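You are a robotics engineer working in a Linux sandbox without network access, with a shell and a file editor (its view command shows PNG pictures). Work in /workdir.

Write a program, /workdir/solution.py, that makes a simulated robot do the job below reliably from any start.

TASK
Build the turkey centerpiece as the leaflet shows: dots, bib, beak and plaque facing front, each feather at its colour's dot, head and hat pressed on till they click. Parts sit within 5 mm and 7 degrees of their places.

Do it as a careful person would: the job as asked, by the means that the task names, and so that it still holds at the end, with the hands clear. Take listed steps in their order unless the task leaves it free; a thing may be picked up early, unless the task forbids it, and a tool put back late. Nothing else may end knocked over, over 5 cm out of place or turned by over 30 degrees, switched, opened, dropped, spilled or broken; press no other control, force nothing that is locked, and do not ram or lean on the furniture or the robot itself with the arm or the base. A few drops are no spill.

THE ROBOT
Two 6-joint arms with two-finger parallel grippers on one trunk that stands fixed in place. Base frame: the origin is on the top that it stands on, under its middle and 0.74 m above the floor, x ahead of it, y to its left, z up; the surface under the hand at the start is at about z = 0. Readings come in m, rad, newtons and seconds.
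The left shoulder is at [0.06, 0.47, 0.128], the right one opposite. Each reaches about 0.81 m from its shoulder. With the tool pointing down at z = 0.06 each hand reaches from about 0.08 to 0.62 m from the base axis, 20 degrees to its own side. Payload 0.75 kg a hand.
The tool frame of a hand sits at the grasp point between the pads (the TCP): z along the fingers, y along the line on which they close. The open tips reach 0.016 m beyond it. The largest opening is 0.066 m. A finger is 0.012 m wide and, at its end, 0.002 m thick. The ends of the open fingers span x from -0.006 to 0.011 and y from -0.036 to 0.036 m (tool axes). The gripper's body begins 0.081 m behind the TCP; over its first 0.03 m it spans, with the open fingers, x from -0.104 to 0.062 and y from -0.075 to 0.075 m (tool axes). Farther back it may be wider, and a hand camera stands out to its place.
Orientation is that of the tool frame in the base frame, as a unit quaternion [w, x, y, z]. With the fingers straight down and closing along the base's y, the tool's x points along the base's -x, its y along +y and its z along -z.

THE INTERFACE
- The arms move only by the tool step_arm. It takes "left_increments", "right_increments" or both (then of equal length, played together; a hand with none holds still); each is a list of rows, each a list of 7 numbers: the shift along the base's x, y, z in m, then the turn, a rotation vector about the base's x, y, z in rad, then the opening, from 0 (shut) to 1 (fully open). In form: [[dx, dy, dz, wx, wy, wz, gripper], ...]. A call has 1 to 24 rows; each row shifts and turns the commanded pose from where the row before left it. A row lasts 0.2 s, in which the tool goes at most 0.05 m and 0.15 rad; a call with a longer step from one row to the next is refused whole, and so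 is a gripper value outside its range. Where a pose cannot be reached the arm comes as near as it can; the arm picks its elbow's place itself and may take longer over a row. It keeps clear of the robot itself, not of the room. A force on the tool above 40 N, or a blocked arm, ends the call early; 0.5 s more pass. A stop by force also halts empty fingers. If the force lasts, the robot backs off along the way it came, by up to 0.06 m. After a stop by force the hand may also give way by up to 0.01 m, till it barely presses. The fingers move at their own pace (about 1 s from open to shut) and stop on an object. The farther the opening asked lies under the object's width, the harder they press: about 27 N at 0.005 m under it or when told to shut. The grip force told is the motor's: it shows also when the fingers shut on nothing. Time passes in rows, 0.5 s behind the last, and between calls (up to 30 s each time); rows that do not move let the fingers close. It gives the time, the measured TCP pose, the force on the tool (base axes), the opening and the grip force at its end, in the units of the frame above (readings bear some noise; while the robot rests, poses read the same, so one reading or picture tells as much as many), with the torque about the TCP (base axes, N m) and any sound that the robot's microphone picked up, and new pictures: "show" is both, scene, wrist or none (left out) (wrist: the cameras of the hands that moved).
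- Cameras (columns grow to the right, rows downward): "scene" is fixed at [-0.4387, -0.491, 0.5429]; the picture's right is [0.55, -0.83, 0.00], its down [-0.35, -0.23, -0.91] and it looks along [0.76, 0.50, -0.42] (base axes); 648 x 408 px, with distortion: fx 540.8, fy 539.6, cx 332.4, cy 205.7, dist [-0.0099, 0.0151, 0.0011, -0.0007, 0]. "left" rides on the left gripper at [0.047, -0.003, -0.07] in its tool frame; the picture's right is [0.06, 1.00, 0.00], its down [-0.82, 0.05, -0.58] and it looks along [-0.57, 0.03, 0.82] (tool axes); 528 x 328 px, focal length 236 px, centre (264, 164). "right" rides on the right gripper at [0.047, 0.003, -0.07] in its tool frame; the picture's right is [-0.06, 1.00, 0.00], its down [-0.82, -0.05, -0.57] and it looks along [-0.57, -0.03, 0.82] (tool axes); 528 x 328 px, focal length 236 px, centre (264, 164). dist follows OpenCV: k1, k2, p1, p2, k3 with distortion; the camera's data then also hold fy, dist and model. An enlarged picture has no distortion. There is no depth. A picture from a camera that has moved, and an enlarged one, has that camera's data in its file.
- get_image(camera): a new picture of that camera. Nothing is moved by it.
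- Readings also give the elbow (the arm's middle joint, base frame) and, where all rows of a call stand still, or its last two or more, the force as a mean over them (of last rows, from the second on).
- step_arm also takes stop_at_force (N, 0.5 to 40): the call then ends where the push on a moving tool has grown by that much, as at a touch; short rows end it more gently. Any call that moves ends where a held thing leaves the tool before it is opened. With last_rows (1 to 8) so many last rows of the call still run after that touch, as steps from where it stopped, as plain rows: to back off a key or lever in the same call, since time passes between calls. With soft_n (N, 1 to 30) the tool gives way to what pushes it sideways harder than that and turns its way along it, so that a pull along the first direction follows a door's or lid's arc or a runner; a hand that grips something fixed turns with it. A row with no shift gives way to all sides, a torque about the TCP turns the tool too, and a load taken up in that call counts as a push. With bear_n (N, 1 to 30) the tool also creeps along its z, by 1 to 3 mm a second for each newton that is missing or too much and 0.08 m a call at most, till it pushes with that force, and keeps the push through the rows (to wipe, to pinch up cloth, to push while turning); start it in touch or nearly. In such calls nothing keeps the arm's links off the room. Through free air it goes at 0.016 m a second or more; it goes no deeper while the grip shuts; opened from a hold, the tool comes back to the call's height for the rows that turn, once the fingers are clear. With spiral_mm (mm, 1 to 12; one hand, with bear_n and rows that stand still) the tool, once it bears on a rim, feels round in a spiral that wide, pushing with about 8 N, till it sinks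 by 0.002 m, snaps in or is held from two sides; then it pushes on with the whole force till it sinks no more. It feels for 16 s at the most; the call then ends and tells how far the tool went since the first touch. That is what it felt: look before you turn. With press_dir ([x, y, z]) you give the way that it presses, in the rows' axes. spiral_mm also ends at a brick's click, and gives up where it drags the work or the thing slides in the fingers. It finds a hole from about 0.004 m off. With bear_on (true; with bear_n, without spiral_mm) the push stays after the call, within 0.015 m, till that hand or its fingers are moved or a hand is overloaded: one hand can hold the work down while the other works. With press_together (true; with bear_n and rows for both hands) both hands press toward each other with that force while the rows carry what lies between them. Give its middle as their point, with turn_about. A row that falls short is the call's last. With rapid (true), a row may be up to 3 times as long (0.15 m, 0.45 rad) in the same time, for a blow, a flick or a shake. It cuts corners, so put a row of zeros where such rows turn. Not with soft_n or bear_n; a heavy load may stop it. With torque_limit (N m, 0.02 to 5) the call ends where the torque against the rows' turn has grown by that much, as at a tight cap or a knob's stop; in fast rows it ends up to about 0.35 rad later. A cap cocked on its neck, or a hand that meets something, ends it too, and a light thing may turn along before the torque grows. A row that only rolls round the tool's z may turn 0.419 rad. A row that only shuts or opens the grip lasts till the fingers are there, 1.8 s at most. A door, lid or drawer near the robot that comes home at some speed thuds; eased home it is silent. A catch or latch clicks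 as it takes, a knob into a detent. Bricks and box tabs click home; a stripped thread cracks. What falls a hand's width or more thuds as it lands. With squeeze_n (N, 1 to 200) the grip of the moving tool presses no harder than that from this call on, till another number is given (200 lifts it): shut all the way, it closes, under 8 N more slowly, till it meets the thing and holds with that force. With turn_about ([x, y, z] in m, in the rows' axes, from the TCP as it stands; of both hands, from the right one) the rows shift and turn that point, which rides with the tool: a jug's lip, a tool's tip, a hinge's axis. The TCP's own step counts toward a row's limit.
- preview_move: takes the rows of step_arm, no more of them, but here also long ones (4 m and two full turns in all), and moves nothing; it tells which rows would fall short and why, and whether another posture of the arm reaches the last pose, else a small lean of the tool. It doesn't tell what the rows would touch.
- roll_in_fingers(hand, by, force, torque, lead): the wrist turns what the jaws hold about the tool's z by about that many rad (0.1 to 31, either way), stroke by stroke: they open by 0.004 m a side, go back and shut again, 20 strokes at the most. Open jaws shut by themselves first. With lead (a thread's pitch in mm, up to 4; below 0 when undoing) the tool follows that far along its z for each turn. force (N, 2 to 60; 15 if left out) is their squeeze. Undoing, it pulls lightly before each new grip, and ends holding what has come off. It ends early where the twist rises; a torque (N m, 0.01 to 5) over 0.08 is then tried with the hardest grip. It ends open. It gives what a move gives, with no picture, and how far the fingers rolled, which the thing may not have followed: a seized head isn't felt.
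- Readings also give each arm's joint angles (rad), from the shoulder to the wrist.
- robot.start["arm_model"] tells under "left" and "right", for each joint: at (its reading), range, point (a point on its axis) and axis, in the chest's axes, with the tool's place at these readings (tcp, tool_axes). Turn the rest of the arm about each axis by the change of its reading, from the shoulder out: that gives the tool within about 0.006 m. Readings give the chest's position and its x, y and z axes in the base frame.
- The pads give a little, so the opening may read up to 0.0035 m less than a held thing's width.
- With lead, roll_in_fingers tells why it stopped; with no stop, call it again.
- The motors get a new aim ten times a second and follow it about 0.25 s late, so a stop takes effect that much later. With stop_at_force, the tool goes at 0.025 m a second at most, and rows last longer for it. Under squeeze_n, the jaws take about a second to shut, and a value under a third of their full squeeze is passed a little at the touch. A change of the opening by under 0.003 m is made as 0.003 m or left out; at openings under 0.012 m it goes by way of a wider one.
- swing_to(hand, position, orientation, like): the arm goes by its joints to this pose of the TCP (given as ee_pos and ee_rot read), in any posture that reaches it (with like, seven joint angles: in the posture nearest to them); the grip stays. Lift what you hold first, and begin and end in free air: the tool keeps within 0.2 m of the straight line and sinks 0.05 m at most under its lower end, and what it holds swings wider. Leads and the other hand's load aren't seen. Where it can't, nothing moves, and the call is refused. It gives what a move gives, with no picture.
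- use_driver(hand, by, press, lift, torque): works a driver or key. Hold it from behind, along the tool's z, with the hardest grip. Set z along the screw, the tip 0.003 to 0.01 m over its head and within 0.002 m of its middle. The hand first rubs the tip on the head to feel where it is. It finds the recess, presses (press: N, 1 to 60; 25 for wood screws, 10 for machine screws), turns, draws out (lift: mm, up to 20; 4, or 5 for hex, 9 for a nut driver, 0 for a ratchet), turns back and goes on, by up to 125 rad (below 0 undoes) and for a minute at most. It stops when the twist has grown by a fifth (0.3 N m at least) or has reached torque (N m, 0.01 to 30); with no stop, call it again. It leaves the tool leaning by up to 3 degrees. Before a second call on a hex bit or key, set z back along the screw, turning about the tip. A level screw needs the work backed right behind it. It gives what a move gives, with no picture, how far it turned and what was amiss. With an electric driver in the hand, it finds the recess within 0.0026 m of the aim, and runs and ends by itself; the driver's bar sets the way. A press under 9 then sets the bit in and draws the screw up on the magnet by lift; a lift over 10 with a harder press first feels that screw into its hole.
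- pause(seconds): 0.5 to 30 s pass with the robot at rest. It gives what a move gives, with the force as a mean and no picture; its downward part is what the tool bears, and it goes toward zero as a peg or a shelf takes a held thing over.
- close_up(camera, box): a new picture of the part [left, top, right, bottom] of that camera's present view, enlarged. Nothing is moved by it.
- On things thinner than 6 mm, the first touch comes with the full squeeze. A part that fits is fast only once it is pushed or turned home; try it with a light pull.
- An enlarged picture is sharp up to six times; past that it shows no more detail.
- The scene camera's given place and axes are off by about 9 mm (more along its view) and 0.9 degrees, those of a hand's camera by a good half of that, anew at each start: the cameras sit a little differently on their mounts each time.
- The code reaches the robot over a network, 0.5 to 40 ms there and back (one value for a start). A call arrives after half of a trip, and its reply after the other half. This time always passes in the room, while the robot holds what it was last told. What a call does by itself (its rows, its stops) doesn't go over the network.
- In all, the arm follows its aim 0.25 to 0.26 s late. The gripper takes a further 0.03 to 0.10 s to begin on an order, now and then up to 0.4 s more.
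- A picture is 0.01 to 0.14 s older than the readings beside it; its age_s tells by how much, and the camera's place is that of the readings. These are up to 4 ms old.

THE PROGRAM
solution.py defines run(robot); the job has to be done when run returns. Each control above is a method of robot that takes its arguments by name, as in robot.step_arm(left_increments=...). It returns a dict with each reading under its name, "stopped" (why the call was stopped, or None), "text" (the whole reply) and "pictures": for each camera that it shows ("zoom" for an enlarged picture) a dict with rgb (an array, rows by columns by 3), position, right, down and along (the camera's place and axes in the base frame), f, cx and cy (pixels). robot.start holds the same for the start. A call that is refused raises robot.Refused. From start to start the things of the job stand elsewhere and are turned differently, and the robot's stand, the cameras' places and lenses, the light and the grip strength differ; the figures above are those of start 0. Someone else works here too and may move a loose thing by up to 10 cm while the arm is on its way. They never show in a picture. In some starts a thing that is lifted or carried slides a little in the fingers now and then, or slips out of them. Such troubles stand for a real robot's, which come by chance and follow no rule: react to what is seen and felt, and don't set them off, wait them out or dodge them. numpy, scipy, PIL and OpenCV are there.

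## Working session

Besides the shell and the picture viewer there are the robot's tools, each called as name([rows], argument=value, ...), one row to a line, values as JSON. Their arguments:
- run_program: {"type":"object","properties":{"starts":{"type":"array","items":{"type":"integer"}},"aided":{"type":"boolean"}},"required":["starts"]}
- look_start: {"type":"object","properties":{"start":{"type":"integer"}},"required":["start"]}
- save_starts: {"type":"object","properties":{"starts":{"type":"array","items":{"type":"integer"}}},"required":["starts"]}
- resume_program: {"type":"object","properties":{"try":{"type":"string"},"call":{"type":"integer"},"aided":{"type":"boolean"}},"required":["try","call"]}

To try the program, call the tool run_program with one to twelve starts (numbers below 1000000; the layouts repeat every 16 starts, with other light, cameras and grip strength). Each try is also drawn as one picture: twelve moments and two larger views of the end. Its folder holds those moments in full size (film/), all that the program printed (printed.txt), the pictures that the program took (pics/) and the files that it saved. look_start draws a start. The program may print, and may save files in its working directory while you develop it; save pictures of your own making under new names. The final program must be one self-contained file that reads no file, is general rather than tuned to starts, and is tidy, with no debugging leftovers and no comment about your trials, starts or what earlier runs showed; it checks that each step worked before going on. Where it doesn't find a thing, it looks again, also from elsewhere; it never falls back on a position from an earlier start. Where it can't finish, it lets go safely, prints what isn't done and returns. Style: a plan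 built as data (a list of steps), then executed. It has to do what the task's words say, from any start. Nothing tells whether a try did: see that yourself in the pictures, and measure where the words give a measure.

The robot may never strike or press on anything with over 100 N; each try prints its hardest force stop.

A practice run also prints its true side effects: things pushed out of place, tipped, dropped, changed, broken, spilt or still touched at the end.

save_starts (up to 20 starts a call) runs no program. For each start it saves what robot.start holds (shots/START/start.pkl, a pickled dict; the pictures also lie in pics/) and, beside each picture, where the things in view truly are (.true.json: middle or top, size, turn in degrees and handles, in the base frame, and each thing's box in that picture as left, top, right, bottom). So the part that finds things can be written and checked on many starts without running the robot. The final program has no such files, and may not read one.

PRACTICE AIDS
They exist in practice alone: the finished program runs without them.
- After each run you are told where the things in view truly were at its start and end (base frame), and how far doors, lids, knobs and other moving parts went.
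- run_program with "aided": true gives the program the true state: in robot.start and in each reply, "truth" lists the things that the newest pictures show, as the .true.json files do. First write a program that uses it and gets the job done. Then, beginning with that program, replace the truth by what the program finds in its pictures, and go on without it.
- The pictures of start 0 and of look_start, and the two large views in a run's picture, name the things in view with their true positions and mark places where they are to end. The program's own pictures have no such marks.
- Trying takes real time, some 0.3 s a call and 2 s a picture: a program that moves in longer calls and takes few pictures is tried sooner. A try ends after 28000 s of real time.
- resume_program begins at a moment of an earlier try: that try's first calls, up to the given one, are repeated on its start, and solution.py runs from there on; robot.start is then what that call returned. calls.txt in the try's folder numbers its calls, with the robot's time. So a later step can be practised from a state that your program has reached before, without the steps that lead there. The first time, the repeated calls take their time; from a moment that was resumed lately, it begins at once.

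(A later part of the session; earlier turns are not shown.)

```bash
cd /workdir && cat src/10_geometry.py src/20_solids.py src/30_shapes.py
```

```text
import itertools
from dataclasses import dataclass, field
from functools import cached_property, lru_cache

import cv2
import numpy as np
from scipy.optimize import least_squares
from scipy.spatial import ConvexHull
from scipy.spatial.distance import cdist
from scipy.spatial.transform import Rotation

MM = 0.001
DEG = np.pi / 180
EX, EY, EZ = np.eye(3)


# ---------------------------------------------------------------- poses (4 x 4 matrices)

def unit(v):
    return v / np.maximum(np.linalg.norm(v, axis=-1, keepdims=True), 1e-12)


def shift(x=0.0, y=0.0, z=0.0):
    pose = np.eye(4)
    pose[:3, 3] = x, y, z
    return pose


def turn(axis, angle):
    pose = np.eye(4)
    pose[:3, :3] = cv2.Rodrigues(np.asarray(axis, float) * angle)[0]
    return pose


def frame(rotation, origin):
    pose = shift(*origin)
    pose[:3, :3] = rotation
    return pose


def inverse(pose):
    return frame(pose[:3, :3].T, -pose[:3, :3].T @ pose[:3, 3])


def carry(pose, points):
    return np.asarray(points) @ pose[:3, :3].T + pose[:3, 3]


def nudge(pose, step):
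    """The pose shifted by step[:3] and turned about its own origin by step[3:], in outer axes."""
    return frame(cv2.Rodrigues(np.array(step[3:], float))[0] @ pose[:3, :3], pose[:3, 3] + step[:3])


def offset(pose, other):
    """The step that nudges pose into other."""
    spin = Rotation.from_matrix(other[:3, :3] @ pose[:3, :3].T).as_rotvec()
    return np.r_[other[:3, 3] - pose[:3, 3], spin]


def apart(pose, other):
    """Distance and angle between two poses."""
    step = offset(pose, other)
    return np.linalg.norm(step[:3]), np.linalg.norm(step[3:])


def between(pose, other, spacing=2 * MM):
    """Evenly spaced poses from just after pose up to other."""
    step = offset(pose, other)
    count = int(max(np.linalg.norm(step[:3]), 0.15 * np.linalg.norm(step[3:])) / spacing) + 1
    return [nudge(pose, step * k / count) for k in range(1, count + 1)]


def pointing(along, across, origin):
    """The pose whose z runs along one direction and whose y lies nearest to another."""
    z = unit(np.asarray(along, float))
    x = unit(np.cross(across, z))
    return frame(np.c_[x, np.cross(z, x), z], origin)


def bearing(azimuth, elevation):
    return np.array([np.cos(azimuth) * np.cos(elevation), np.sin(azimuth) * np.cos(elevation), np.sin(elevation)])


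def heading(pose):
    return np.arctan2(pose[1, 0], pose[0, 0])


def spread(place, angle, axes=np.eye(3)):
    """Covariance of a step, from standard deviations along and about the given axes."""
    both = np.kron(np.eye(2), axes)
    sigma = np.r_[np.broadcast_to(place, 3), np.broadcast_to(angle, 3)]
    return both @ np.diag(sigma ** 2) @ both.T


def lever(arm):
    """Maps a step about one point to the same step about a point that lies arm away from it."""
    matrix = np.eye(6)
    matrix[:3, 3:] = np.cross(np.eye(3), arm).T
    return matrix


# ---------------------------------------------------------------- shapes made of convex solids

class Solid:
    """A convex piece of one paint."""

    def __init__(self, points, paint, outlined=True):
        self.points, self.paint, self.outlined = np.asarray(points, float), paint, outlined
        self.planes = np.unique(ConvexHull(self.points).equations.round(7), axis=0)
        self.centre = (self.points.max(0) + self.points.min(0)) / 2
        self.radius = np.linalg.norm(self.points - self.centre, axis=1).max()

    def hit(self, eye, rays):
        """Distance along each unit ray at which it enters the solid; infinite where it misses."""
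        depth = np.full(len(rays), np.inf)
        to_centre = self.centre - eye
        near = np.nonzero(to_centre @ to_centre - (rays @ to_centre) ** 2 < self.radius ** 2)[0]
        if len(near):
            slope = rays[near] @ self.planes[:, :3].T
            cut = -(self.planes[:, :3] @ eye + self.planes[:, 3]) / np.where(slope == 0, 1e-12, slope)
            enter = np.where(slope < 0, cut, -np.inf).max(1)
            leave = np.where(slope >= 0, cut, np.inf).min(1)
            depth[near] = np.where((enter < leave) & (enter > 0), enter, np.inf)
        return depth

    def skin(self, spacing):
        """Points all over the surface, about so far apart."""
        found = [self.points]
        for corners in self.points[ConvexHull(self.points).simplices]:
            count = int(1.5 * cdist(corners, corners).max() / spacing) + 1
            shares = [(a, b, count - a - b) for a in range(count + 1) for b in range(count + 1 - a)]
            found.append(np.array(shares) @ corners / count)
        found = np.vstack(found)
        return found[np.unique(np.floor(found / spacing), axis=0, return_index=True)[1]]


@dataclass
class Mark:
    """A closed line on a surface (a hole's rim, a painted patch), anticlockwise seen from outside."""
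    points: np.ndarray
    inner: str
    outer: str
    hole: bool = False
    facing: np.ndarray = field(init=False)

    def __post_init__(self):
        self.facing = unit(np.cross(self.points, np.roll(self.points, -1, 0)).sum(0))


class Shape:
    def __init__(self, solids, marks=(), creases=()):
        """creases: sharp edges as (end, other end, one face's normal, the other's, paint)."""
        self.solids, self.marks, self.creases = list(solids), list(marks), list(creases)
        self.points = np.vstack([solid.points for solid in self.solids])
        self.centre = (self.points.max(0) + self.points.min(0)) / 2
        self.radius = np.linalg.norm(self.points - self.centre, axis=1).max()

    @cached_property
    def skin(self):
        return np.vstack([solid.skin(np.clip(solid.radius / 4, 5 * MM, 18 * MM)) for solid in self.solids])


class Obstacles:
    """The table top and some placed shapes, ready for asking how near points come to them."""

    def __init__(self, things):
        placed = [(solid, pose) for shape, pose in things for solid in shape.solids]
        self.centres = np.array([carry(pose, solid.centre) for solid, pose in placed])
        self.radii = np.array([solid.radius for solid, _ in placed])
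        self.planes = [solid.planes @ inverse(pose) for solid, pose in placed]

    def gap(self, points, enough=40 * MM):
        least = min(enough, points[:, 2].min())
        outside = cdist(self.centres, points) - self.radii[:, None]
        for index in np.nonzero(outside.min(1) < least)[0]:
            near, planes = points[outside[index] < least], self.planes[index]
            if len(near):
                least = min(least, (near @ planes[:, :3].T + planes[:, 3]).max(1).min())
        return least


# The builders below take millimetres and give points in metres.

def box(x, y, z):
    return np.array(list(itertools.product(x, y, z))) * MM


def oblong(half_x, half_y, y=0.0, z=0.0):
    return np.array([[-half_x, y - half_y, z], [half_x, y - half_y, z],
                     [half_x, y + half_y, z], [-half_x, y + half_y, z]]) * MM


def ring(radius, z=0.0, count=24):
    angle = np.arange(count) * 2 * np.pi / count
    return np.c_[radius * np.cos(angle), radius * np.sin(angle), np.full(count, z)] * MM


def lathe(profile, count=24):
    return np.vstack([ring(radius, z, count) for radius, z in profile])


def ellipsoid(centre, radii, count=20):
    angle = np.linspace(0.06, np.pi - 0.06, count // 2 + 2)
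    return lathe(zip(np.sin(angle), np.cos(angle)), count) * radii + np.array(centre) * MM


def slab(outline, half):
    """An outline in the x-z plane, made thick along y."""
    return np.array([[x, y, z] for y in (-half, half) for x, z in outline]) * MM


def slab_creases(outline, half, paint):
    """The rims of both faces of a slab whose outline runs anticlockwise in x, z."""
    found = []
    for (x0, z0), (x1, z1) in zip(outline, np.roll(outline, -1, 0)):
        side = unit(np.array([z1 - z0, 0, x0 - x1]))
        for sign in (-1, 1):
            ends = np.array([[x0, sign * half, z0], [x1, sign * half, z1]]) * MM
            found.append((*ends, side, sign * EY, paint))
    return found


def block(length, width, height, paint):
    """The solid and the creases of a block that stands on the origin."""
    outline = np.array([[length / 2, 0], [length / 2, height], [-length / 2, height], [-length / 2, 0]])
    across = [(np.array([x, -width / 2, z]) * MM, np.array([x, width / 2, z]) * MM,
               np.sign(x) * EX, EZ if z else -EZ, paint) for x, z in outline]
    return Solid(slab(outline, width / 2), paint), slab_creases(outline, width / 2, paint) + across


# ---------------------------------------------------------------- the kit (each part's front is its -y)

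COLOURS = ("purple", "red", "orange", "yellow", "green", "teal", "pink")
HOLDER_SLOTS = [(x * MM, -45 * MM) for x in (-93, -31, 31, 93)] + [(x * MM, 45 * MM) for x in (-62, 0, 62)]


def fan_spoke(colour):
    """The pose on the fan whose z runs from the hub out through that colour's slot."""
    return shift(z=16 * MM) @ turn(EY, (COLOURS.index(colour) - 3) * 20 * DEG)


def plinth_shape():
    solid, creases = block(210, 164, 32, "walnut")
    holes = [oblong(66.5, 10, 56, 32), oblong(20.5, 14.5, -2, 32), oblong(60.5, 6.5, -60, 32)]
    return Shape([solid], [Mark(hole, "walnut", "walnut", True) for hole in holes], creases)


def fan_shape(radius=66, hub=16, half=9.3, slot=(6.8, 4.5), dot=(54.4, 6.05)):
    angle = np.linspace(0, np.pi, 25)
    outline = np.r_[[[radius, 0]], np.c_[radius * np.cos(angle), hub + radius * np.sin(angle)], [[-radius, 0]]]
    marks = []
    for colour in COLOURS:
        spoke = fan_spoke(colour)
        face = spoke @ shift(0, -half * MM, dot[0] * MM) @ turn(EX, 90 * DEG)
        marks += [Mark(carry(spoke, oblong(*slot, 0, radius - 0.2)), "beech", "beech", True),
                  Mark(carry(face, ring(dot[1], 0, 16)), colour, "white")]
    return Shape([Solid(slab(outline, half), "beech")], marks, slab_creases(outline, half, "beech"))


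def feather_shape(colour, side=((7.5, 24), (13, 54), (15.5, 84), (14.4, 100.4), (9.3, 113.2), (3.1, 119)),
                  half=3.55, quill=(6, 4)):
    outline = np.array([*side, *[(-x, z) for x, z in side[::-1]]])
    stem = box((-quill[0], quill[0]), (-quill[1], quill[1]), (0, side[0][1]))
    return Shape([Solid(slab(outline, half), colour), Solid(stem, "quill")], [], slab_creases(outline, half, colour))


def peg(bottom, top):
    return Solid(lathe([(2.5, bottom), (2.5, top - 1), (1.5, top)], 12), "peg")


def body_shape(belly=((16, 12.5), (22.1, 18.8), (25.6, 35), (24.8, 47.5), (21, 55.4), (16.4, 64), (9.6, 73)),
               neck=(9.6, 83.8), wing=(25.4, 39.1, 4.35, 14.8, 19.4), bib=(-21.5, 37.3, 13.85, 4.8, 17.2)):
    foot, creases = block(40, 28, 12.5, "foot")
    solids = [Solid(lathe(belly), "brown"), Solid(lathe([(neck[0], 70), neck]), "brown"), foot, peg(80, 91),
              Solid(ellipsoid((0, *bib[:2]), bib[2:]), "cream")]
    solids += [Solid(ellipsoid((sign * wing[0], 0, wing[1]), wing[2:]), "wing") for sign in (-1, 1)]
    return Shape(solids, [Mark(ring(*neck), "brown", "brown")], creases)


def head_shape(middle=16, radius=19, collar=(6, 35.7), top=42.5, beak=(5.2, 28.8, 16), eye=(24, 22.2, 4.2, 2)):
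    cone = np.r_[ring(beak[0], 17, 12), ring(0.4, beak[1], 6)]
    angle = np.linspace(np.arccos(middle / radius), np.pi - 0.1, 16)
    ball = lathe(zip(radius * np.sin(angle), middle - radius * np.cos(angle)), 32)
    solids = [Solid(ball, "face"), Solid(lathe([(collar[0], 30), collar]), "face"),
              peg(34, top), Solid(carry(shift(z=beak[2] * MM) @ turn(EX, 90 * DEG), cone), "beak"),
              Solid(ellipsoid((3, -18, 8.5), (2.5, 2.5, 5), 12), "red", outlined=False)]
    marks = []
    for sign in (-1, 1):
        socket = shift(z=middle * MM) @ turn(EZ, sign * eye[0] * DEG) @ turn(EX, (90 - eye[1]) * DEG)
        marks += [Mark(carry(socket, ring(eye[2], radius - 0.3, 12)), "white", "face"),
                  Mark(carry(socket, ring(eye[3], radius + 0.2, 12)), "black", "white")]
    return Shape(solids, marks)


def hat_shape(brim=(21, 2.4), band=(13.8, 13.15, 9), crown=(11.75, 26.4)):
    solids = [Solid(lathe([(brim[0], 0), brim], 32), "black"),
              Solid(lathe([(band[0], brim[1]), band[1:]], 32), "gold"),
              Solid(lathe([band[1:], crown], 32), "black")]
    return Shape(solids)


def plaque_shape():
    solid, creases = block(120, 12, 36, "cream")
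    return Shape([solid], [], creases)


def holder_shape():
    solid, creases = block(236, 130, 26, "pine")
    return Shape([solid], [], creases)


def leaflet_shape(front=-96, top=(20, 265), back=97):
    board = np.r_[box((-210, 210), (front, front + 3), (0,)), box((-210, 210), (top[0], top[0] + 3), top[1:])]
    stand = np.r_[box((-205, 205), (front + 10, back), (0,)), box((-205, 205), top[:1], (top[1] - 30,))]
    return Shape([Solid(board, "paper"), Solid(stand, "any", outlined=False)])


# ---------------------------------------------------------------- the robot's own parts

def finger_piece(*levels):
    """Part of the +y finger, from cross-sections (z, least x, most x, inner y, outer y)."""
    return np.vstack([box(level[1:3], level[3:], level[:1]) for level in levels])


TIP_END, TIP_ROOT = (16, -1.6, 8.2, -0.15, 1.4), (-12, -11.5, 14.1, 2.55, 12.7)
FINGER = Shape([Solid(finger_piece(TIP_END, TIP_ROOT), "finger"),
                Solid(finger_piece((-12, -11.7, 14.3, 2.3, 13), (-52, -29, 29, 3, 23), (-81, -22, 22, 3, 23)),
                      "finger", outlined=False)])
PALM = Shape(Solid(box(*span), "finger", outlined=False) for span in (
    ((-24, 24), (-76, 76), (-114, -81)), ((24, 64), (-10, 10), (-92, -66)),
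    ((-106, -50), (-28, 28), (-146, -92)), ((-50, 28), (-28, 28), (-200, -114))))
FOREARM = Shape([Solid(box((-25, 25), (-28, 28), (-25, 270)), "finger", outlined=False)])
UPPER_ARM = Shape([Solid(box((-70, 25), (-32, 32), (120, 330)), "finger", outlined=False)])
ARM_BASE = Shape([Solid(lathe([(112, 0), (112, 12), (75, 80), (60, 165)], 12), "finger", outlined=False)])
POLE = Shape([Solid(lathe([(55, 0), (55, 50), (40, 110)], 12), "finger", outlined=False),
              Solid(np.r_[ring(32, 60, 8), ring(45, 700, 8) - 0.18 * EX], "finger", outlined=False)])


def finger_points(points, opening):
    """Points of one finger, placed on both fingers of a hand that stands so far open."""
    return [(points + EY * opening / 2) * [1, sign, 1] for sign in (1, -1)]


@lru_cache(maxsize=64)
def hand_shape(opening):
    fingers = [Solid(points, solid.paint, solid.outlined)
               for solid in FINGER.solids for points in finger_points(solid.points, opening)]
    return Shape(fingers + PALM.solids)
```

```bash
cd /workdir && cat src/40_vision.py src/42_paints.py | cut -c1-220
```

```text
# ---------------------------------------------------------------- fitting shapes to pictures

class View:
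    """One picture, with its camera's pose and the gains that make its colours neutral."""

    def __init__(self, picture, camera, gains=1.0):
        self.picture, self.camera, self.gains = picture, camera, gains
        self.focal = picture["f"]
        self.centre = np.array([picture["cx"], picture["cy"]]) - 0.5
        self.size = np.array(picture["rgb"].shape[1::-1])
        self.blurred = {}

    @cached_property
    def rgb(self):
        return self.picture["rgb"].astype(np.float32) * np.float32(self.gains) / 255

    def project(self, points):
        local = (points - self.camera[:3, 3]) @ self.camera[:3, :3]
        depth = np.maximum(local[..., 2:], 0.002)
        return local[..., :2] / depth * self.focal + self.centre, local[..., 2]

    def rays(self, pixels):
        local = np.c_[(pixels - self.centre) / self.focal, np.ones(len(pixels))]
        return unit(local) @ self.camera[:3, :3].T

    def table_points(self, pixels, height):
        rays = self.rays(pixels)
        return self.camera[:3, 3] + rays * (height - self.camera[2, 3]) / np.minimum(rays[:, 2:], -0.001)

    def shows(self, pixels, margin=2):
        return np.all((pixels >= margin) & (pixels <= self.size - 1 - margin), axis=-1)

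    def colours(self, pixels, blur=0.6):
        """Colours at an array of pixel places (rows x columns x 2)."""
        blur = round(blur, 1)
        if blur not in self.blurred:
            self.blurred[blur] = cv2.GaussianBlur(self.rgb, (0, 0), blur)
        return cv2.remap(self.blurred[blur], pixels.astype(np.float32), None, cv2.INTER_LINEAR,
                         borderMode=cv2.BORDER_REPLICATE)


def pixel_grid(view, step):
    return np.stack(np.meshgrid(*(np.arange(step / 2, size, step) for size in view.size)), -1)


def tone(rgb):
    """Brightness and two colour coordinates that shading leaves nearly unchanged."""
    red, green, blue = np.moveaxis(rgb, -1, 0)
    total = red + green + blue + 0.05
    return np.stack([np.log(total / 3), (red - green) / total, (green - blue) / total], -1)


def likeness(tones, paint):
    """How much each tone looks like the paint, from 0 to 1."""
    mean, weights = PAINTS[paint]
    miss = (tones - mean) @ weights
    return 1 / (1 + ((miss * miss).sum(-1) / 12) ** 2)


def trace(view, pixels, things):
    """Depth and solid that each pixel sees among things, a list of (shape, pose)."""
    rays = view.rays(pixels)
    depth, seen = np.full(len(rays), np.inf), np.full(len(rays), None)
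    for shape, pose in things:
        eye, local = carry(inverse(pose), view.camera[:3, 3]), rays @ pose[:3, :3]
        for solid in shape.solids:
            here = solid.hit(eye, local)
            nearer = here < depth
            depth[nearer], seen[nearer] = here[nearer], solid
    return depth, seen


def edge_segments(view, shape, pose):
    """Stretches of edge that face the camera: (end, other end, solid, inner paint, outer paint, hole).
    Walking along one in the picture, its inner side lies to the right."""
    eye = carry(inverse(pose), view.camera[:3, 3])
    found = []
    for solid in shape.solids:
        if solid.outlined:
            pixels, depth = view.project(carry(pose, solid.points))
            loop = cv2.convexHull(pixels.astype(np.float32), returnPoints=False).ravel()
            found += [(solid.points[a], solid.points[b], solid, solid.paint, None, False)
                      for a, b in zip(loop, np.roll(loop, -1)) if min(depth[a], depth[b]) > 0.01]
    for mark in shape.marks:
        if unit(eye - mark.points.mean(0)) @ mark.facing > 0.2:
            found += [(b, a, None, mark.inner, mark.outer, mark.hole)
                      for a, b in zip(mark.points, np.roll(mark.points, -1, 0))]
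    for a, b, one, other, paint in shape.creases:
        towards = unit(eye - a)
        if min(towards @ one, towards @ other) > 0.15:
            found.append((a, b, None, paint, paint, False))
    return found


@dataclass
class Edges:
    """Visible edge points of a shape, with the paints expected on both sides of each."""
    points: np.ndarray
    pixels: np.ndarray
    normals: np.ndarray
    inner: np.ndarray
    outer: np.ndarray
    hole: np.ndarray


def visible_edges(view, shape, pose, others, count=400):
    segments = edge_segments(view, shape, pose)
    if not segments:
        return None
    start, end, solid, inner, outer, hole = (np.array(column) for column in zip(*segments))
    start, end = carry(pose, start), carry(pose, end)
    first, last = view.project(start)[0], view.project(end)[0]
    reach = np.cumsum(np.minimum(np.linalg.norm(last - first, axis=1), 1000))
    along = np.arange(0.5, reach[-1], np.clip(reach[-1] / count, 1.5, 6))
    which = np.searchsorted(reach, along)
    part = (reach[which] - along) / np.diff(reach, prepend=0)[which]
    points = end[which] + part[:, None] * (start - end)[which]
    pixels, depth = view.project(points)
    keep = view.shows(pixels) & (depth > 0.01)
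    which, points, pixels = which[keep], points[keep], pixels[keep]
    normals = unit(last - first)[which] @ np.array([[0, -1], [1, 0]])
    things = [(shape, pose), *others]
    distance = np.linalg.norm(points - view.camera[:3, 3], axis=1)
    depth_in, seen_in = trace(view, pixels - 0.7 * normals, things)
    depth_out, seen_out = trace(view, pixels + 2.0 * normals, things)
    drawn = np.equal(solid[which], None)
    slack = 2 * MM + 10 * distance / view.focal
    keep = np.where(drawn, np.minimum(depth_in, depth_out) > distance - slack,
                    (seen_in == solid[which]) & (depth_out > distance - 0.5 * MM))
    behind = np.array(["any" if seen is None else seen.paint for seen in seen_out], object)
    outer = np.where(drawn, outer[which], behind)
    if keep.sum() < 8:
        return None
    return Edges(points[keep], pixels[keep], normals[keep], inner[which][keep], outer[keep], hole[which][keep])


def edge_evidence(view, edges, across):
    """How much each place across each edge point (offsets in pixels) looks like that edge, 0 to 1."""
    step = across[1] - across[0]
    side = max(1, int(round(2.0 / step)))
    wide = np.r_[across[0] - step * np.arange(side, 0, -1), across, across[-1] + step * np.arange(1, side + 1)]
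    places = edges.pixels[:, None] + wide[:, None] * edges.normals[:, None]
    tangent = edges.normals[:, None, ::-1] * [1, -1]
    rgb = sum(view.colours(places + k * tangent, max(0.6, 0.5 * step)) for k in (-1.2, 0, 1.2)) / 3
    change = np.gradient(np.log(rgb + 0.08), axis=1)[:, side:-side] / min(step, 1.0)
    strength = np.linalg.norm(change, axis=2)
    tones = tone(rgb)
    before, after = tones[:, :-2 * side], tones[:, 2 * side:]
    fits = np.zeros_like(strength)
    for inner, outer in set(zip(edges.inner, edges.outer)):
        rows = (edges.inner == inner) & (edges.outer == outer)
        if outer == inner:
            beyond = 0.6 * likeness(after[rows], inner)
        elif outer == "any":
            beyond = 1 - 0.8 * likeness(after[rows], inner)
        else:
            beyond = 0.15 + 0.85 * likeness(after[rows], outer)
        fits[rows] = likeness(before[rows], inner) * beyond
    fits[edges.hole] *= np.where(change[edges.hole].sum(2) > 0, 1.4, 0.1)
    peak = cv2.dilate(strength, np.ones((1, 2 * side + 1), np.uint8))
    crest = (strength / (peak + 1e-6)) ** 4
    return fits * crest * peak ** 2 / (peak ** 2 + 0.035 ** 2) * view.shows(places[:, side:-side], 1)


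def edge_motion(view, edges, pose):
    """How far each edge point moves across its edge, in pixels, per unit of a step of the pose."""
    axes = view.camera[:3, :3]
    local = (edges.points - view.camera[:3, 3]) @ axes
    outward = np.c_[edges.normals, -(edges.normals * local[:, :2]).sum(1) / local[:, 2]]
    slide = view.focal / local[:, 2:] * outward @ axes.T
    return np.c_[slide, np.cross(edges.points - pose[:3, 3], slide)]


def best_guess(motion, evidence, across, cov, random):
    """Random search for the step that lays most edge points on evidence."""
    rows = np.arange(len(motion))[:: max(1, len(motion) // 200)]
    motion, evidence, step = motion[rows], evidence[rows].astype(np.float32), across[1] - across[0]
    root = np.linalg.cholesky(cov)
    seeds, width = np.zeros((1, 6)), 1.0
    for count, soft in ((4000, 2.0), (2000, 1.4), (1500, 1.0), (1000, 0.7)):
        trials = np.r_[seeds, seeds[random.integers(len(seeds), size=count)] + width * random.normal(size=(count, 6))]
        smooth = cv2.GaussianBlur(evidence, (0, 1), soft) * soft
        smooth[:, [0, -1]] = 0
        index = np.clip(np.rint((trials @ root.T @ motion.T - across[0]) / step), 0, len(across) - 1).astype(int)
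        score = smooth[np.arange(len(rows)), index].mean(1) * (1 - 0.006 * (trials ** 2).sum(1))
        seeds, width = trials[np.argsort(-score)[:25]], width * 0.4
    return root @ seeds[0]


@dataclass
class Fit:
    pose: np.ndarray
    cov: np.ndarray
    support: float = 0.0
    count: int = 0


def fit(view, shape, pose, cov, others=(), rounds=4):
    """The pose near the expected one at which the shape's edges lie on those in the picture.
    Its support is the share of the visible edge that the picture bears out."""
    expected, prior = pose, np.linalg.inv(cov)
    result, reach = Fit(pose, cov), None
    for stage in range(rounds):
        edges = visible_edges(view, shape, pose, others)
        if edges is None:
            return Fit(expected, cov)
        motion = edge_motion(view, edges, pose)
        scale = view.focal / np.linalg.norm(edges.points - view.camera[:3, 3], axis=1).mean()
        noise = np.hypot(0.6, 0.15 * MM * scale)
        if reach is None:
            reach = min(3 * np.sqrt(((motion @ cov) * motion).sum(1)).mean(), 90)
        reach = max(reach, 4 * noise, 4)
        across = np.linspace(-reach, reach, 61 if reach > 15 else 41)
        evidence = edge_evidence(view, edges, across)
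        step = np.zeros(6)
        if stage == 0 and reach > 5 * noise:
            step = best_guess(motion, evidence, across, cov, np.random.default_rng(0))
        drift = offset(expected, pose)
        for width in np.maximum(np.array([0.2, 0.14, 0.1, 0.07, 0.05, 0.05]) * reach, 1.5 * noise):
            near = evidence * np.exp(-0.5 * ((across - (motion @ step)[:, None]) / width) ** 2)
            target = (near ** 2 * across).sum(1) / ((near ** 2).sum(1) + 1e-9)
            weight = near.max(1) * min(1.0, 80 / len(motion)) / max(noise, 0.5 * width) ** 2
            information = prior + (motion.T * weight) @ motion
            step = np.linalg.solve(information, (motion.T * weight) @ target - prior @ drift)
        pose = nudge(pose, step)
        result = Fit(pose, np.linalg.inv(information), float(np.minimum(near.max(1) / 0.4, 1).mean()), len(motion))
        reach *= 0.35
    return result


def paint_model(rgb):
    """A paint's usual tone, and weights for a miss from it: shade, gloss and tinted light change it most."""
    mean = tone(np.array(rgb) / 255)
    colour = mean * [0, 1, 1]
    depth = np.linalg.norm(colour)
    ways = np.array([[0.32, 0, 0], 0.17 * colour, np.array([0, 1, 1]) * (0.005 + 0.04 * depth)])
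    return mean, np.linalg.cholesky(np.linalg.inv(ways.T @ ways + np.eye(3) * (0.005 + 0.04 * depth) ** 2))


PAINTS = {name: paint_model(rgb) for name, rgb in {
    "table": (108, 122, 131), "walnut": (86, 66, 51), "beech": (120, 93, 58), "pine": (129, 110, 78),
    "brown": (86, 59, 43), "face": (107, 74, 51), "wing": (53, 42, 36), "foot": (78, 53, 29),
    "peg": (114, 94, 62), "quill": (88, 66, 41), "beak": (150, 121, 45), "gold": (91, 74, 35),
    "cream": (126, 123, 109), "white": (141, 141, 138), "paper": (138, 138, 134), "black": (46, 45, 43),
    "finger": (35, 35, 34), "purple": (76, 56, 88), "red": (108, 44, 37), "orange": (122, 75, 38),
    "yellow": (130, 113, 33), "green": (59, 91, 49), "teal": (45, 90, 88), "pink": (125, 83, 89)}.items()}
```

```bash
cd /workdir && cat src/50_arm.py src/60_room.py
```

```text
# ---------------------------------------------------------------- one arm

UPPER_LENGTH, FORE_LENGTH, HAND_LENGTH = 0.30585, 0.3, 0.1997
WIDE_OPEN = 66 * MM
JOINT_LIMITS = np.array([[-2.2, -1.2, 0.25, -2.9, 0.25, -2.95], [2.2, 1.36, 2.6, 2.9, 2.13, 2.95]])
JOINT_SLACK = np.array([3.5, 7, 8, 2.5, 2.5, 3]) * 0.001
JOINT_REACH = np.array([0.5, 0.55, 0.45, 0.2, 0.25, 0.12])
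# How far off the readings may be: joint zeros, the arm's base, the camera on its mount.
FLAW_SIZES = np.r_[np.array([0.7, 0.7, 0.7, 2, 2, 2]) * DEG, [3 * MM] * 3, [0.4 * DEG] * 3,
                   [5 * MM] * 3, [0.5 * DEG] * 3]


class Setback(Exception):
    """Something did not go as planned; the step that was under way may be tried afresh."""


def link_poses(joints):
    """Poses of upper arm, forearm and tool, seen from the shoulder."""
    upper = turn(EZ, joints[0]) @ turn(EY, joints[1])
    fore = upper @ shift(z=UPPER_LENGTH) @ turn(EY, joints[2]) @ turn(EZ, joints[3])
    tool = fore @ shift(z=FORE_LENGTH) @ turn(EY, joints[4]) @ turn(EZ, joints[5]) @ shift(z=HAND_LENGTH)
    return upper, fore, tool


def joint_angles(tool):
    """The elbow-up joint angles for a tool pose seen from the shoulder; a straight elbow if it is too far."""
    wrist = tool[:3, 3] - HAND_LENGTH * tool[:3, 2]
    bend = (wrist @ wrist - UPPER_LENGTH ** 2 - FORE_LENGTH ** 2) / (2 * UPPER_LENGTH * FORE_LENGTH)
    waist, elbow = np.arctan2(wrist[1], wrist[0]), np.arccos(np.clip(bend, -1, 1))
    shoulder = (np.arctan2(np.hypot(*wrist[:2]), wrist[2])
                - np.arctan2(FORE_LENGTH * np.sin(elbow), UPPER_LENGTH + FORE_LENGTH * np.cos(elbow)))
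    rest = (turn(EZ, waist) @ turn(EY, shoulder + elbow)).T @ tool
    return np.array([waist, shoulder, elbow, np.arctan2(rest[1, 2], rest[0, 2]),
                     np.arccos(np.clip(rest[2, 2], -1, 1)), np.arctan2(rest[2, 1], -rest[2, 0])])


def leeway(joints):
    """How far the joints are from their limits, and the hand from folding onto the forearm."""
    folding = 2.1 - 0.35 * (abs(joints[5]) - 1.5) - joints[4]
    return min((joints - JOINT_LIMITS[0]).min(), (JOINT_LIMITS[1] - joints).min(), folding)


def travel(joints, other):
    """A rough measure, in metres, of how far the arm moves between two postures."""
    return np.linalg.norm((other - joints) * JOINT_REACH, axis=-1)


def sweep(joints, other, spacing):
    return np.linspace(joints, other, int(travel(joints, other) / spacing) + 2)[1:]


class Arm:
    def __init__(self, robot, side):
        self.robot, self.side = robot, side
        start = robot.start
        self.shoulder = shift(*np.add(start["chest position"], start["arm_model"][side]["point"][1]))
        self.read(start)
        picture = start["pictures"][side]
        axes = Rotation.from_matrix(np.c_[picture["right"], picture["down"], picture["along"]]).as_matrix()
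        self.given_mount = inverse(self.shoulder @ link_poses(self.joints)[2]) @ frame(axes, picture["position"])
        self.set_flaws(np.zeros(len(FLAW_SIZES)))
        self.aim, self.sag = self.joints, np.zeros(6)
        self.grip = min(self.opening / WIDE_OPEN, 1.0)
        self.gains = None
        self.held = self.hold = None

    def set_flaws(self, flaws):
        self.flaws, self.zeros = flaws, flaws[:6]
        self.base, self.mount = nudge(self.shoulder, flaws[6:12]), nudge(self.given_mount, flaws[12:])

    def read(self, reply):
        w, x, y, z = reply[f"{self.side}_ee_rot"]
        tool = frame(Rotation.from_quat([x, y, z, w]).as_matrix(), reply[f"{self.side}_ee_pos"])
        self.joints = joint_angles(inverse(self.shoulder) @ tool)
        self.opening = reply[f"{self.side}_opening"]

    def tool_at(self, joints):
        return self.base @ link_poses(joints + self.zeros)[2]

    @property
    def pose(self):
        return self.tool_at(self.joints)

    def joints_for(self, pose, spare=0.0):
        """The readings at which the tool truly has this pose, or None if it is out of reach."""
        joints = joint_angles(inverse(self.base) @ pose) - self.zeros
        return joints if leeway(joints) > spare else None

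    def reach(self, pose):
        joints = self.joints_for(pose, -0.04)
        if joints is None:
            raise Setback(f"the {self.side} arm cannot reach that far")
        return joints

    def parts(self, joints=None, opening=None):
        """The arm's hand, forearm and upper arm as (shape, pose)."""
        upper, fore, tool = self.base @ link_poses((self.joints if joints is None else joints) + self.zeros)
        hand = hand_shape(round(self.opening if opening is None else opening, 4))
        return [(hand, tool), (FOREARM, fore), (UPPER_ARM, upper)]

    def margins(self, joints, obstacles, opening):
        """How near the arm and what it holds come to the obstacles in a posture, and how low they reach."""
        upper, fore, tool = self.base @ link_poses(joints + self.zeros)
        hand = [PALM.skin, *finger_points(FINGER.skin, opening)]
        if self.held:
            hand.append(carry(self.held.local, self.held.shape.skin))
        points = np.r_[carry(tool, np.vstack(hand)), carry(fore, FOREARM.skin)]
        return obstacles.gap(np.r_[points, carry(upper, UPPER_ARM.skin)]), points[:, 2].min()

    def send(self, aims, **options):
        """Commands a list of postures as rows of tool steps; returns what was heard on the way."""
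        rows, heard = [], ""
        for aim in aims:
            step = offset(link_poses(self.aim)[2], link_poses(aim)[2])
            count = int(max(np.linalg.norm(step[:3]) / 0.048, np.linalg.norm(step[3:]) / 0.145)) + 1
            rows += [[*map(float, step / count), float(self.grip)]] * count
            self.aim = aim
        for first in range(0, len(rows), 24):
            reply = self.robot.step_arm(**{f"{self.side}_increments": rows[first:first + 24]}, **options)
            self.read(reply)
            heard += reply["text"]
            if reply["stopped"]:
                self.aim, self.sag = self.joints, np.zeros(6)
                raise Setback(f"the {self.side} arm was stopped: {reply['stopped']}")
        return heard

    def follow(self, path, touching=False):
        """Moves through postures. Each joint is led by its slack, which is given back at the end."""
        steps = np.diff([self.joints, *path], axis=0)
        leads = JOINT_SLACK * np.sign(steps) * (abs(steps).sum(0) > 0.0007)
        aims = [self.joints + leads[0]] * (len(path) > 1) + [*(path + leads)] + [path[-1] + leads[-1]] * 2
        heard = self.send(np.array(aims + [path[-1]]) + self.sag)
        if not touching:
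            self.sag = self.sag + path[-1] - self.joints
        return heard

    def glide(self, pose, spacing=8 * MM, touching=False):
        """Moves the tool straight to a pose."""
        return self.follow(np.array([self.reach(stop) for stop in between(self.pose, pose, spacing)]), touching)

    def settle(self, pose, within=1 * MM, tries=5):
        for _ in range(tries):
            distance, angle = apart(self.pose, pose)
            if max(distance, 0.1 * angle) < within:
                break
            self.glide(pose)

    def open_to(self, opening):
        if self.grip != min(opening / WIDE_OPEN, 1.0):
            self.grip = min(opening / WIDE_OPEN, 1.0)
            self.send([self.aim] * 3)


# ---------------------------------------------------------------- what is where, and how to get there

TALLEST_THING = 0.27
TALLEST_PART = 0.135
ROOMY = 18 * MM
TABLE_COLOUR = np.array([0.47, 0.53, 0.57])


class Thing:
    """Something on the table. It may ride on a base: another thing, or the arm that holds it."""

    def __init__(self, name, shape):
        self.name, self.kind, self.shape = name, name.split()[-1], shape
        self.base = self.local = None

    @property
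    def known(self):
        return self.local is not None and (not isinstance(self.base, Thing) or self.base.known)

    @property
    def pose(self):
        return self.local if self.base is None else self.base.pose @ self.local

    @property
    def middle(self):
        return carry(self.pose, self.shape.centre)

    def put(self, pose, base=None):
        self.base, self.local = base, pose if base is None else inverse(base.pose) @ pose

    def forget(self):
        self.base = self.local = None


class Room:
    def __init__(self, robot):
        self.robot = robot
        self.arms = [Arm(robot, "left"), Arm(robot, "right")]
        shapes = {"plinth": plinth_shape(), "holder": holder_shape(), "leaflet": leaflet_shape(),
                  "fan": fan_shape(), "plaque": plaque_shape(), "body": body_shape(), "head": head_shape(),
                  "hat": hat_shape(), **{f"{colour} feather": feather_shape(colour) for colour in COLOURS}}
        self.things = {name: Thing(name, shape) for name, shape in shapes.items()}
        self.floor = TALLEST_THING
        self.random = np.random.default_rng(0)

    def other(self, arm):
        return self.arms[1 - self.arms.index(arm)]

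    def standing(self, without=()):
        """The robot's fixed parts and the known things, as (shape, pose)."""
        fixed = [(POLE, np.eye(4))] + [(ARM_BASE, shift(*arm.shoulder[:2, 3])) for arm in self.arms]
        return fixed + [(thing.shape, thing.pose) for thing in self.things.values()
                        if thing.known and thing not in without]

    def scenery(self, without=()):
        return self.standing(without) + self.arms[0].parts() + self.arms[1].parts()

    def obstacles(self, arm, without=()):
        return Obstacles(self.standing([arm.held, *without]) + self.other(arm).parts())

    def route(self, arm, goal):
        """Postures to pass through on a clear way to the goal, or None. It keeps high where it can."""
        obstacles, ends = self.obstacles(arm), np.array([arm.joints, goal])

        def clear(joints):
            wanted = (end_margins + np.outer(travel(ends, joints), [0.15, 0.3])).min(0)
            wanted = np.minimum(wanted, [ROOMY, self.floor]) - [1.5 * MM, 10 * MM]
            return np.all(arm.margins(joints, obstacles, arm.opening) > wanted)

        end_margins = np.array([arm.margins(joints, obstacles, arm.opening) for joints in ends])
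        for boldness in np.linspace(0, 1, 300 if end_margins[1, 0] > 0 else 0):
            detour = self.random.normal(size=(2, 6)) * [0.4, 0.4, 0.5, 0.4, 0.5, 0.3] - [0, 0.6, 0, 0, 0, 0]
            stops = [ends[0], *(ends + detour * np.sqrt(boldness)), goal]
            if min(map(leeway, stops)) > min(0, *map(leeway, ends)) - 0.01:
                path = np.vstack([sweep(a, b, 12 * MM) for a, b in zip(stops, stops[1:])])
                if all(map(clear, self.random.permutation(path))):
                    return stops
        return None

    def go(self, arm, goal):
        """Takes the arm to a posture through free air; the other arm makes way if it has to."""
        stops = self.route(arm, goal)
        if stops is None:
            self.park(self.other(arm), make_way=False)
            stops = self.route(arm, goal)
        if stops is None:
            raise Setback(f"there is no clear way for the {arm.side} arm")
        self.drive(arm, stops)

    def drive(self, arm, stops):
        legs = [sweep(a, b, 28 * MM) for a, b in zip(stops, stops[1:]) if travel(a, b) > 0]
        if travel(stops[0], stops[-1]) > 3 * MM:
            arm.follow(np.vstack(legs))

    def peer(self, arm, goal):
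        """Takes an empty hand to a posture to look from, and spreads its fingers out of the view."""
        self.go(arm, goal)
        arm.open_to(WIDE_OPEN)

    def rise(self, arm):
        """Lifts the hand above everything on the table by the shoulder alone."""
        joints = arm.joints
        while arm.tool_at(joints)[2, 3] < TALLEST_THING + 0.05 and joints[1] > JOINT_LIMITS[0, 1]:
            joints = joints - [0, 0.02, 0, 0, 0, 0]
        self.drive(arm, [arm.joints, joints])

    def park(self, arm, make_way=True):
        rest = np.array([0.25 * np.sign(arm.shoulder[1, 3]), -0.2, 1.45, 0, 1.5, 0])
        if make_way:
            self.go(arm, rest)
        else:
            self.drive(arm, self.route(arm, rest) or [arm.joints])

    def viewpoints(self, arm, target, distances, elevations):
        """Postures in which the arm's camera looks at the target from these distances and elevations."""
        found, to_tool = [], inverse(arm.mount)
        for distance, elevation, azimuth in itertools.product(distances, elevations, range(0, 360, 20)):
            away = bearing(azimuth * DEG, elevation * DEG)
            camera = pointing(-away, EZ, target + distance * away)
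            found += [arm.joints_for(camera @ turn(EZ, roll * DEG) @ to_tool, 0.08) for roll in range(0, 360, 45)]
        return [joints for joints in found if joints is not None]

    def clear_postures(self, arm, postures, also=(), floor=None):
        """Those of the postures that leave room to all that stands, one by one."""
        obstacles = Obstacles(self.standing() + list(also))
        for joints in postures:
            gap, lowest = arm.margins(joints, obstacles, WIDE_OPEN)
            if gap > ROOMY and lowest > (floor or self.floor):
                yield joints

    def bare_view(self, arm, joints=None):
        """The arm's whole view with no picture in it, for working out what it would show."""
        camera = arm.tool_at(arm.joints if joints is None else joints) @ arm.mount
        return View(self.robot.start["pictures"][arm.side], camera)

    def look(self, arm, points=None, margin=8):
        """A new picture from the arm's camera, enlarged about the points if they are given."""
        whole = self.bare_view(arm)
        if points is None:
            picture = self.robot.get_image(camera=arm.side)["pictures"][arm.side]
        else:
            pixels = np.clip(whole.project(points)[0], 0, whole.size)
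            size = np.clip((np.ptp(pixels, axis=0) + 2 * margin) / whole.size, 1 / 5, 1).max() * whole.size
            corner = np.clip((pixels.max(0) + pixels.min(0) - size) / 2, 0, whole.size - size)
            region = [int(edge) for edge in (*corner, *(corner + size))]
            picture = self.robot.close_up(camera=arm.side, box=region)["pictures"]["zoom"]
        if arm.gains is None:
            arm.gains = self.white_balance(View(picture, whole.camera))
        return View(picture, whole.camera, arm.gains)

    def white_balance(self, view):
        """The gains that give the table top, the bluest thing below the camera, its own colour."""
        pixels = pixel_grid(view, 4).reshape(-1, 2)
        bare = np.isinf(trace(view, pixels, self.scenery())[0]) & on_table(view.table_points(pixels, 0))
        colours = view.colours(pixels[bare][None], 1.5)[0]
        blueness = colours[:, 2] / (colours[:, 0] + 0.05)
        low, high = np.percentile(blueness, [60, 90])
        return TABLE_COLOUR / np.median(colours[(blueness >= low) & (blueness <= high)], axis=0)

    def sight(self, view, thing, cov, pose=None):
        return fit(view, thing.shape, thing.pose if pose is None else pose, cov, self.scenery([thing]))


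def on_table(points):
    """Whether points lie over the part of the table that the arms work on."""
    return (points[..., 0] > -0.02) & (points[..., 0] < 0.72) & (abs(points[..., 1]) < 0.66)
```

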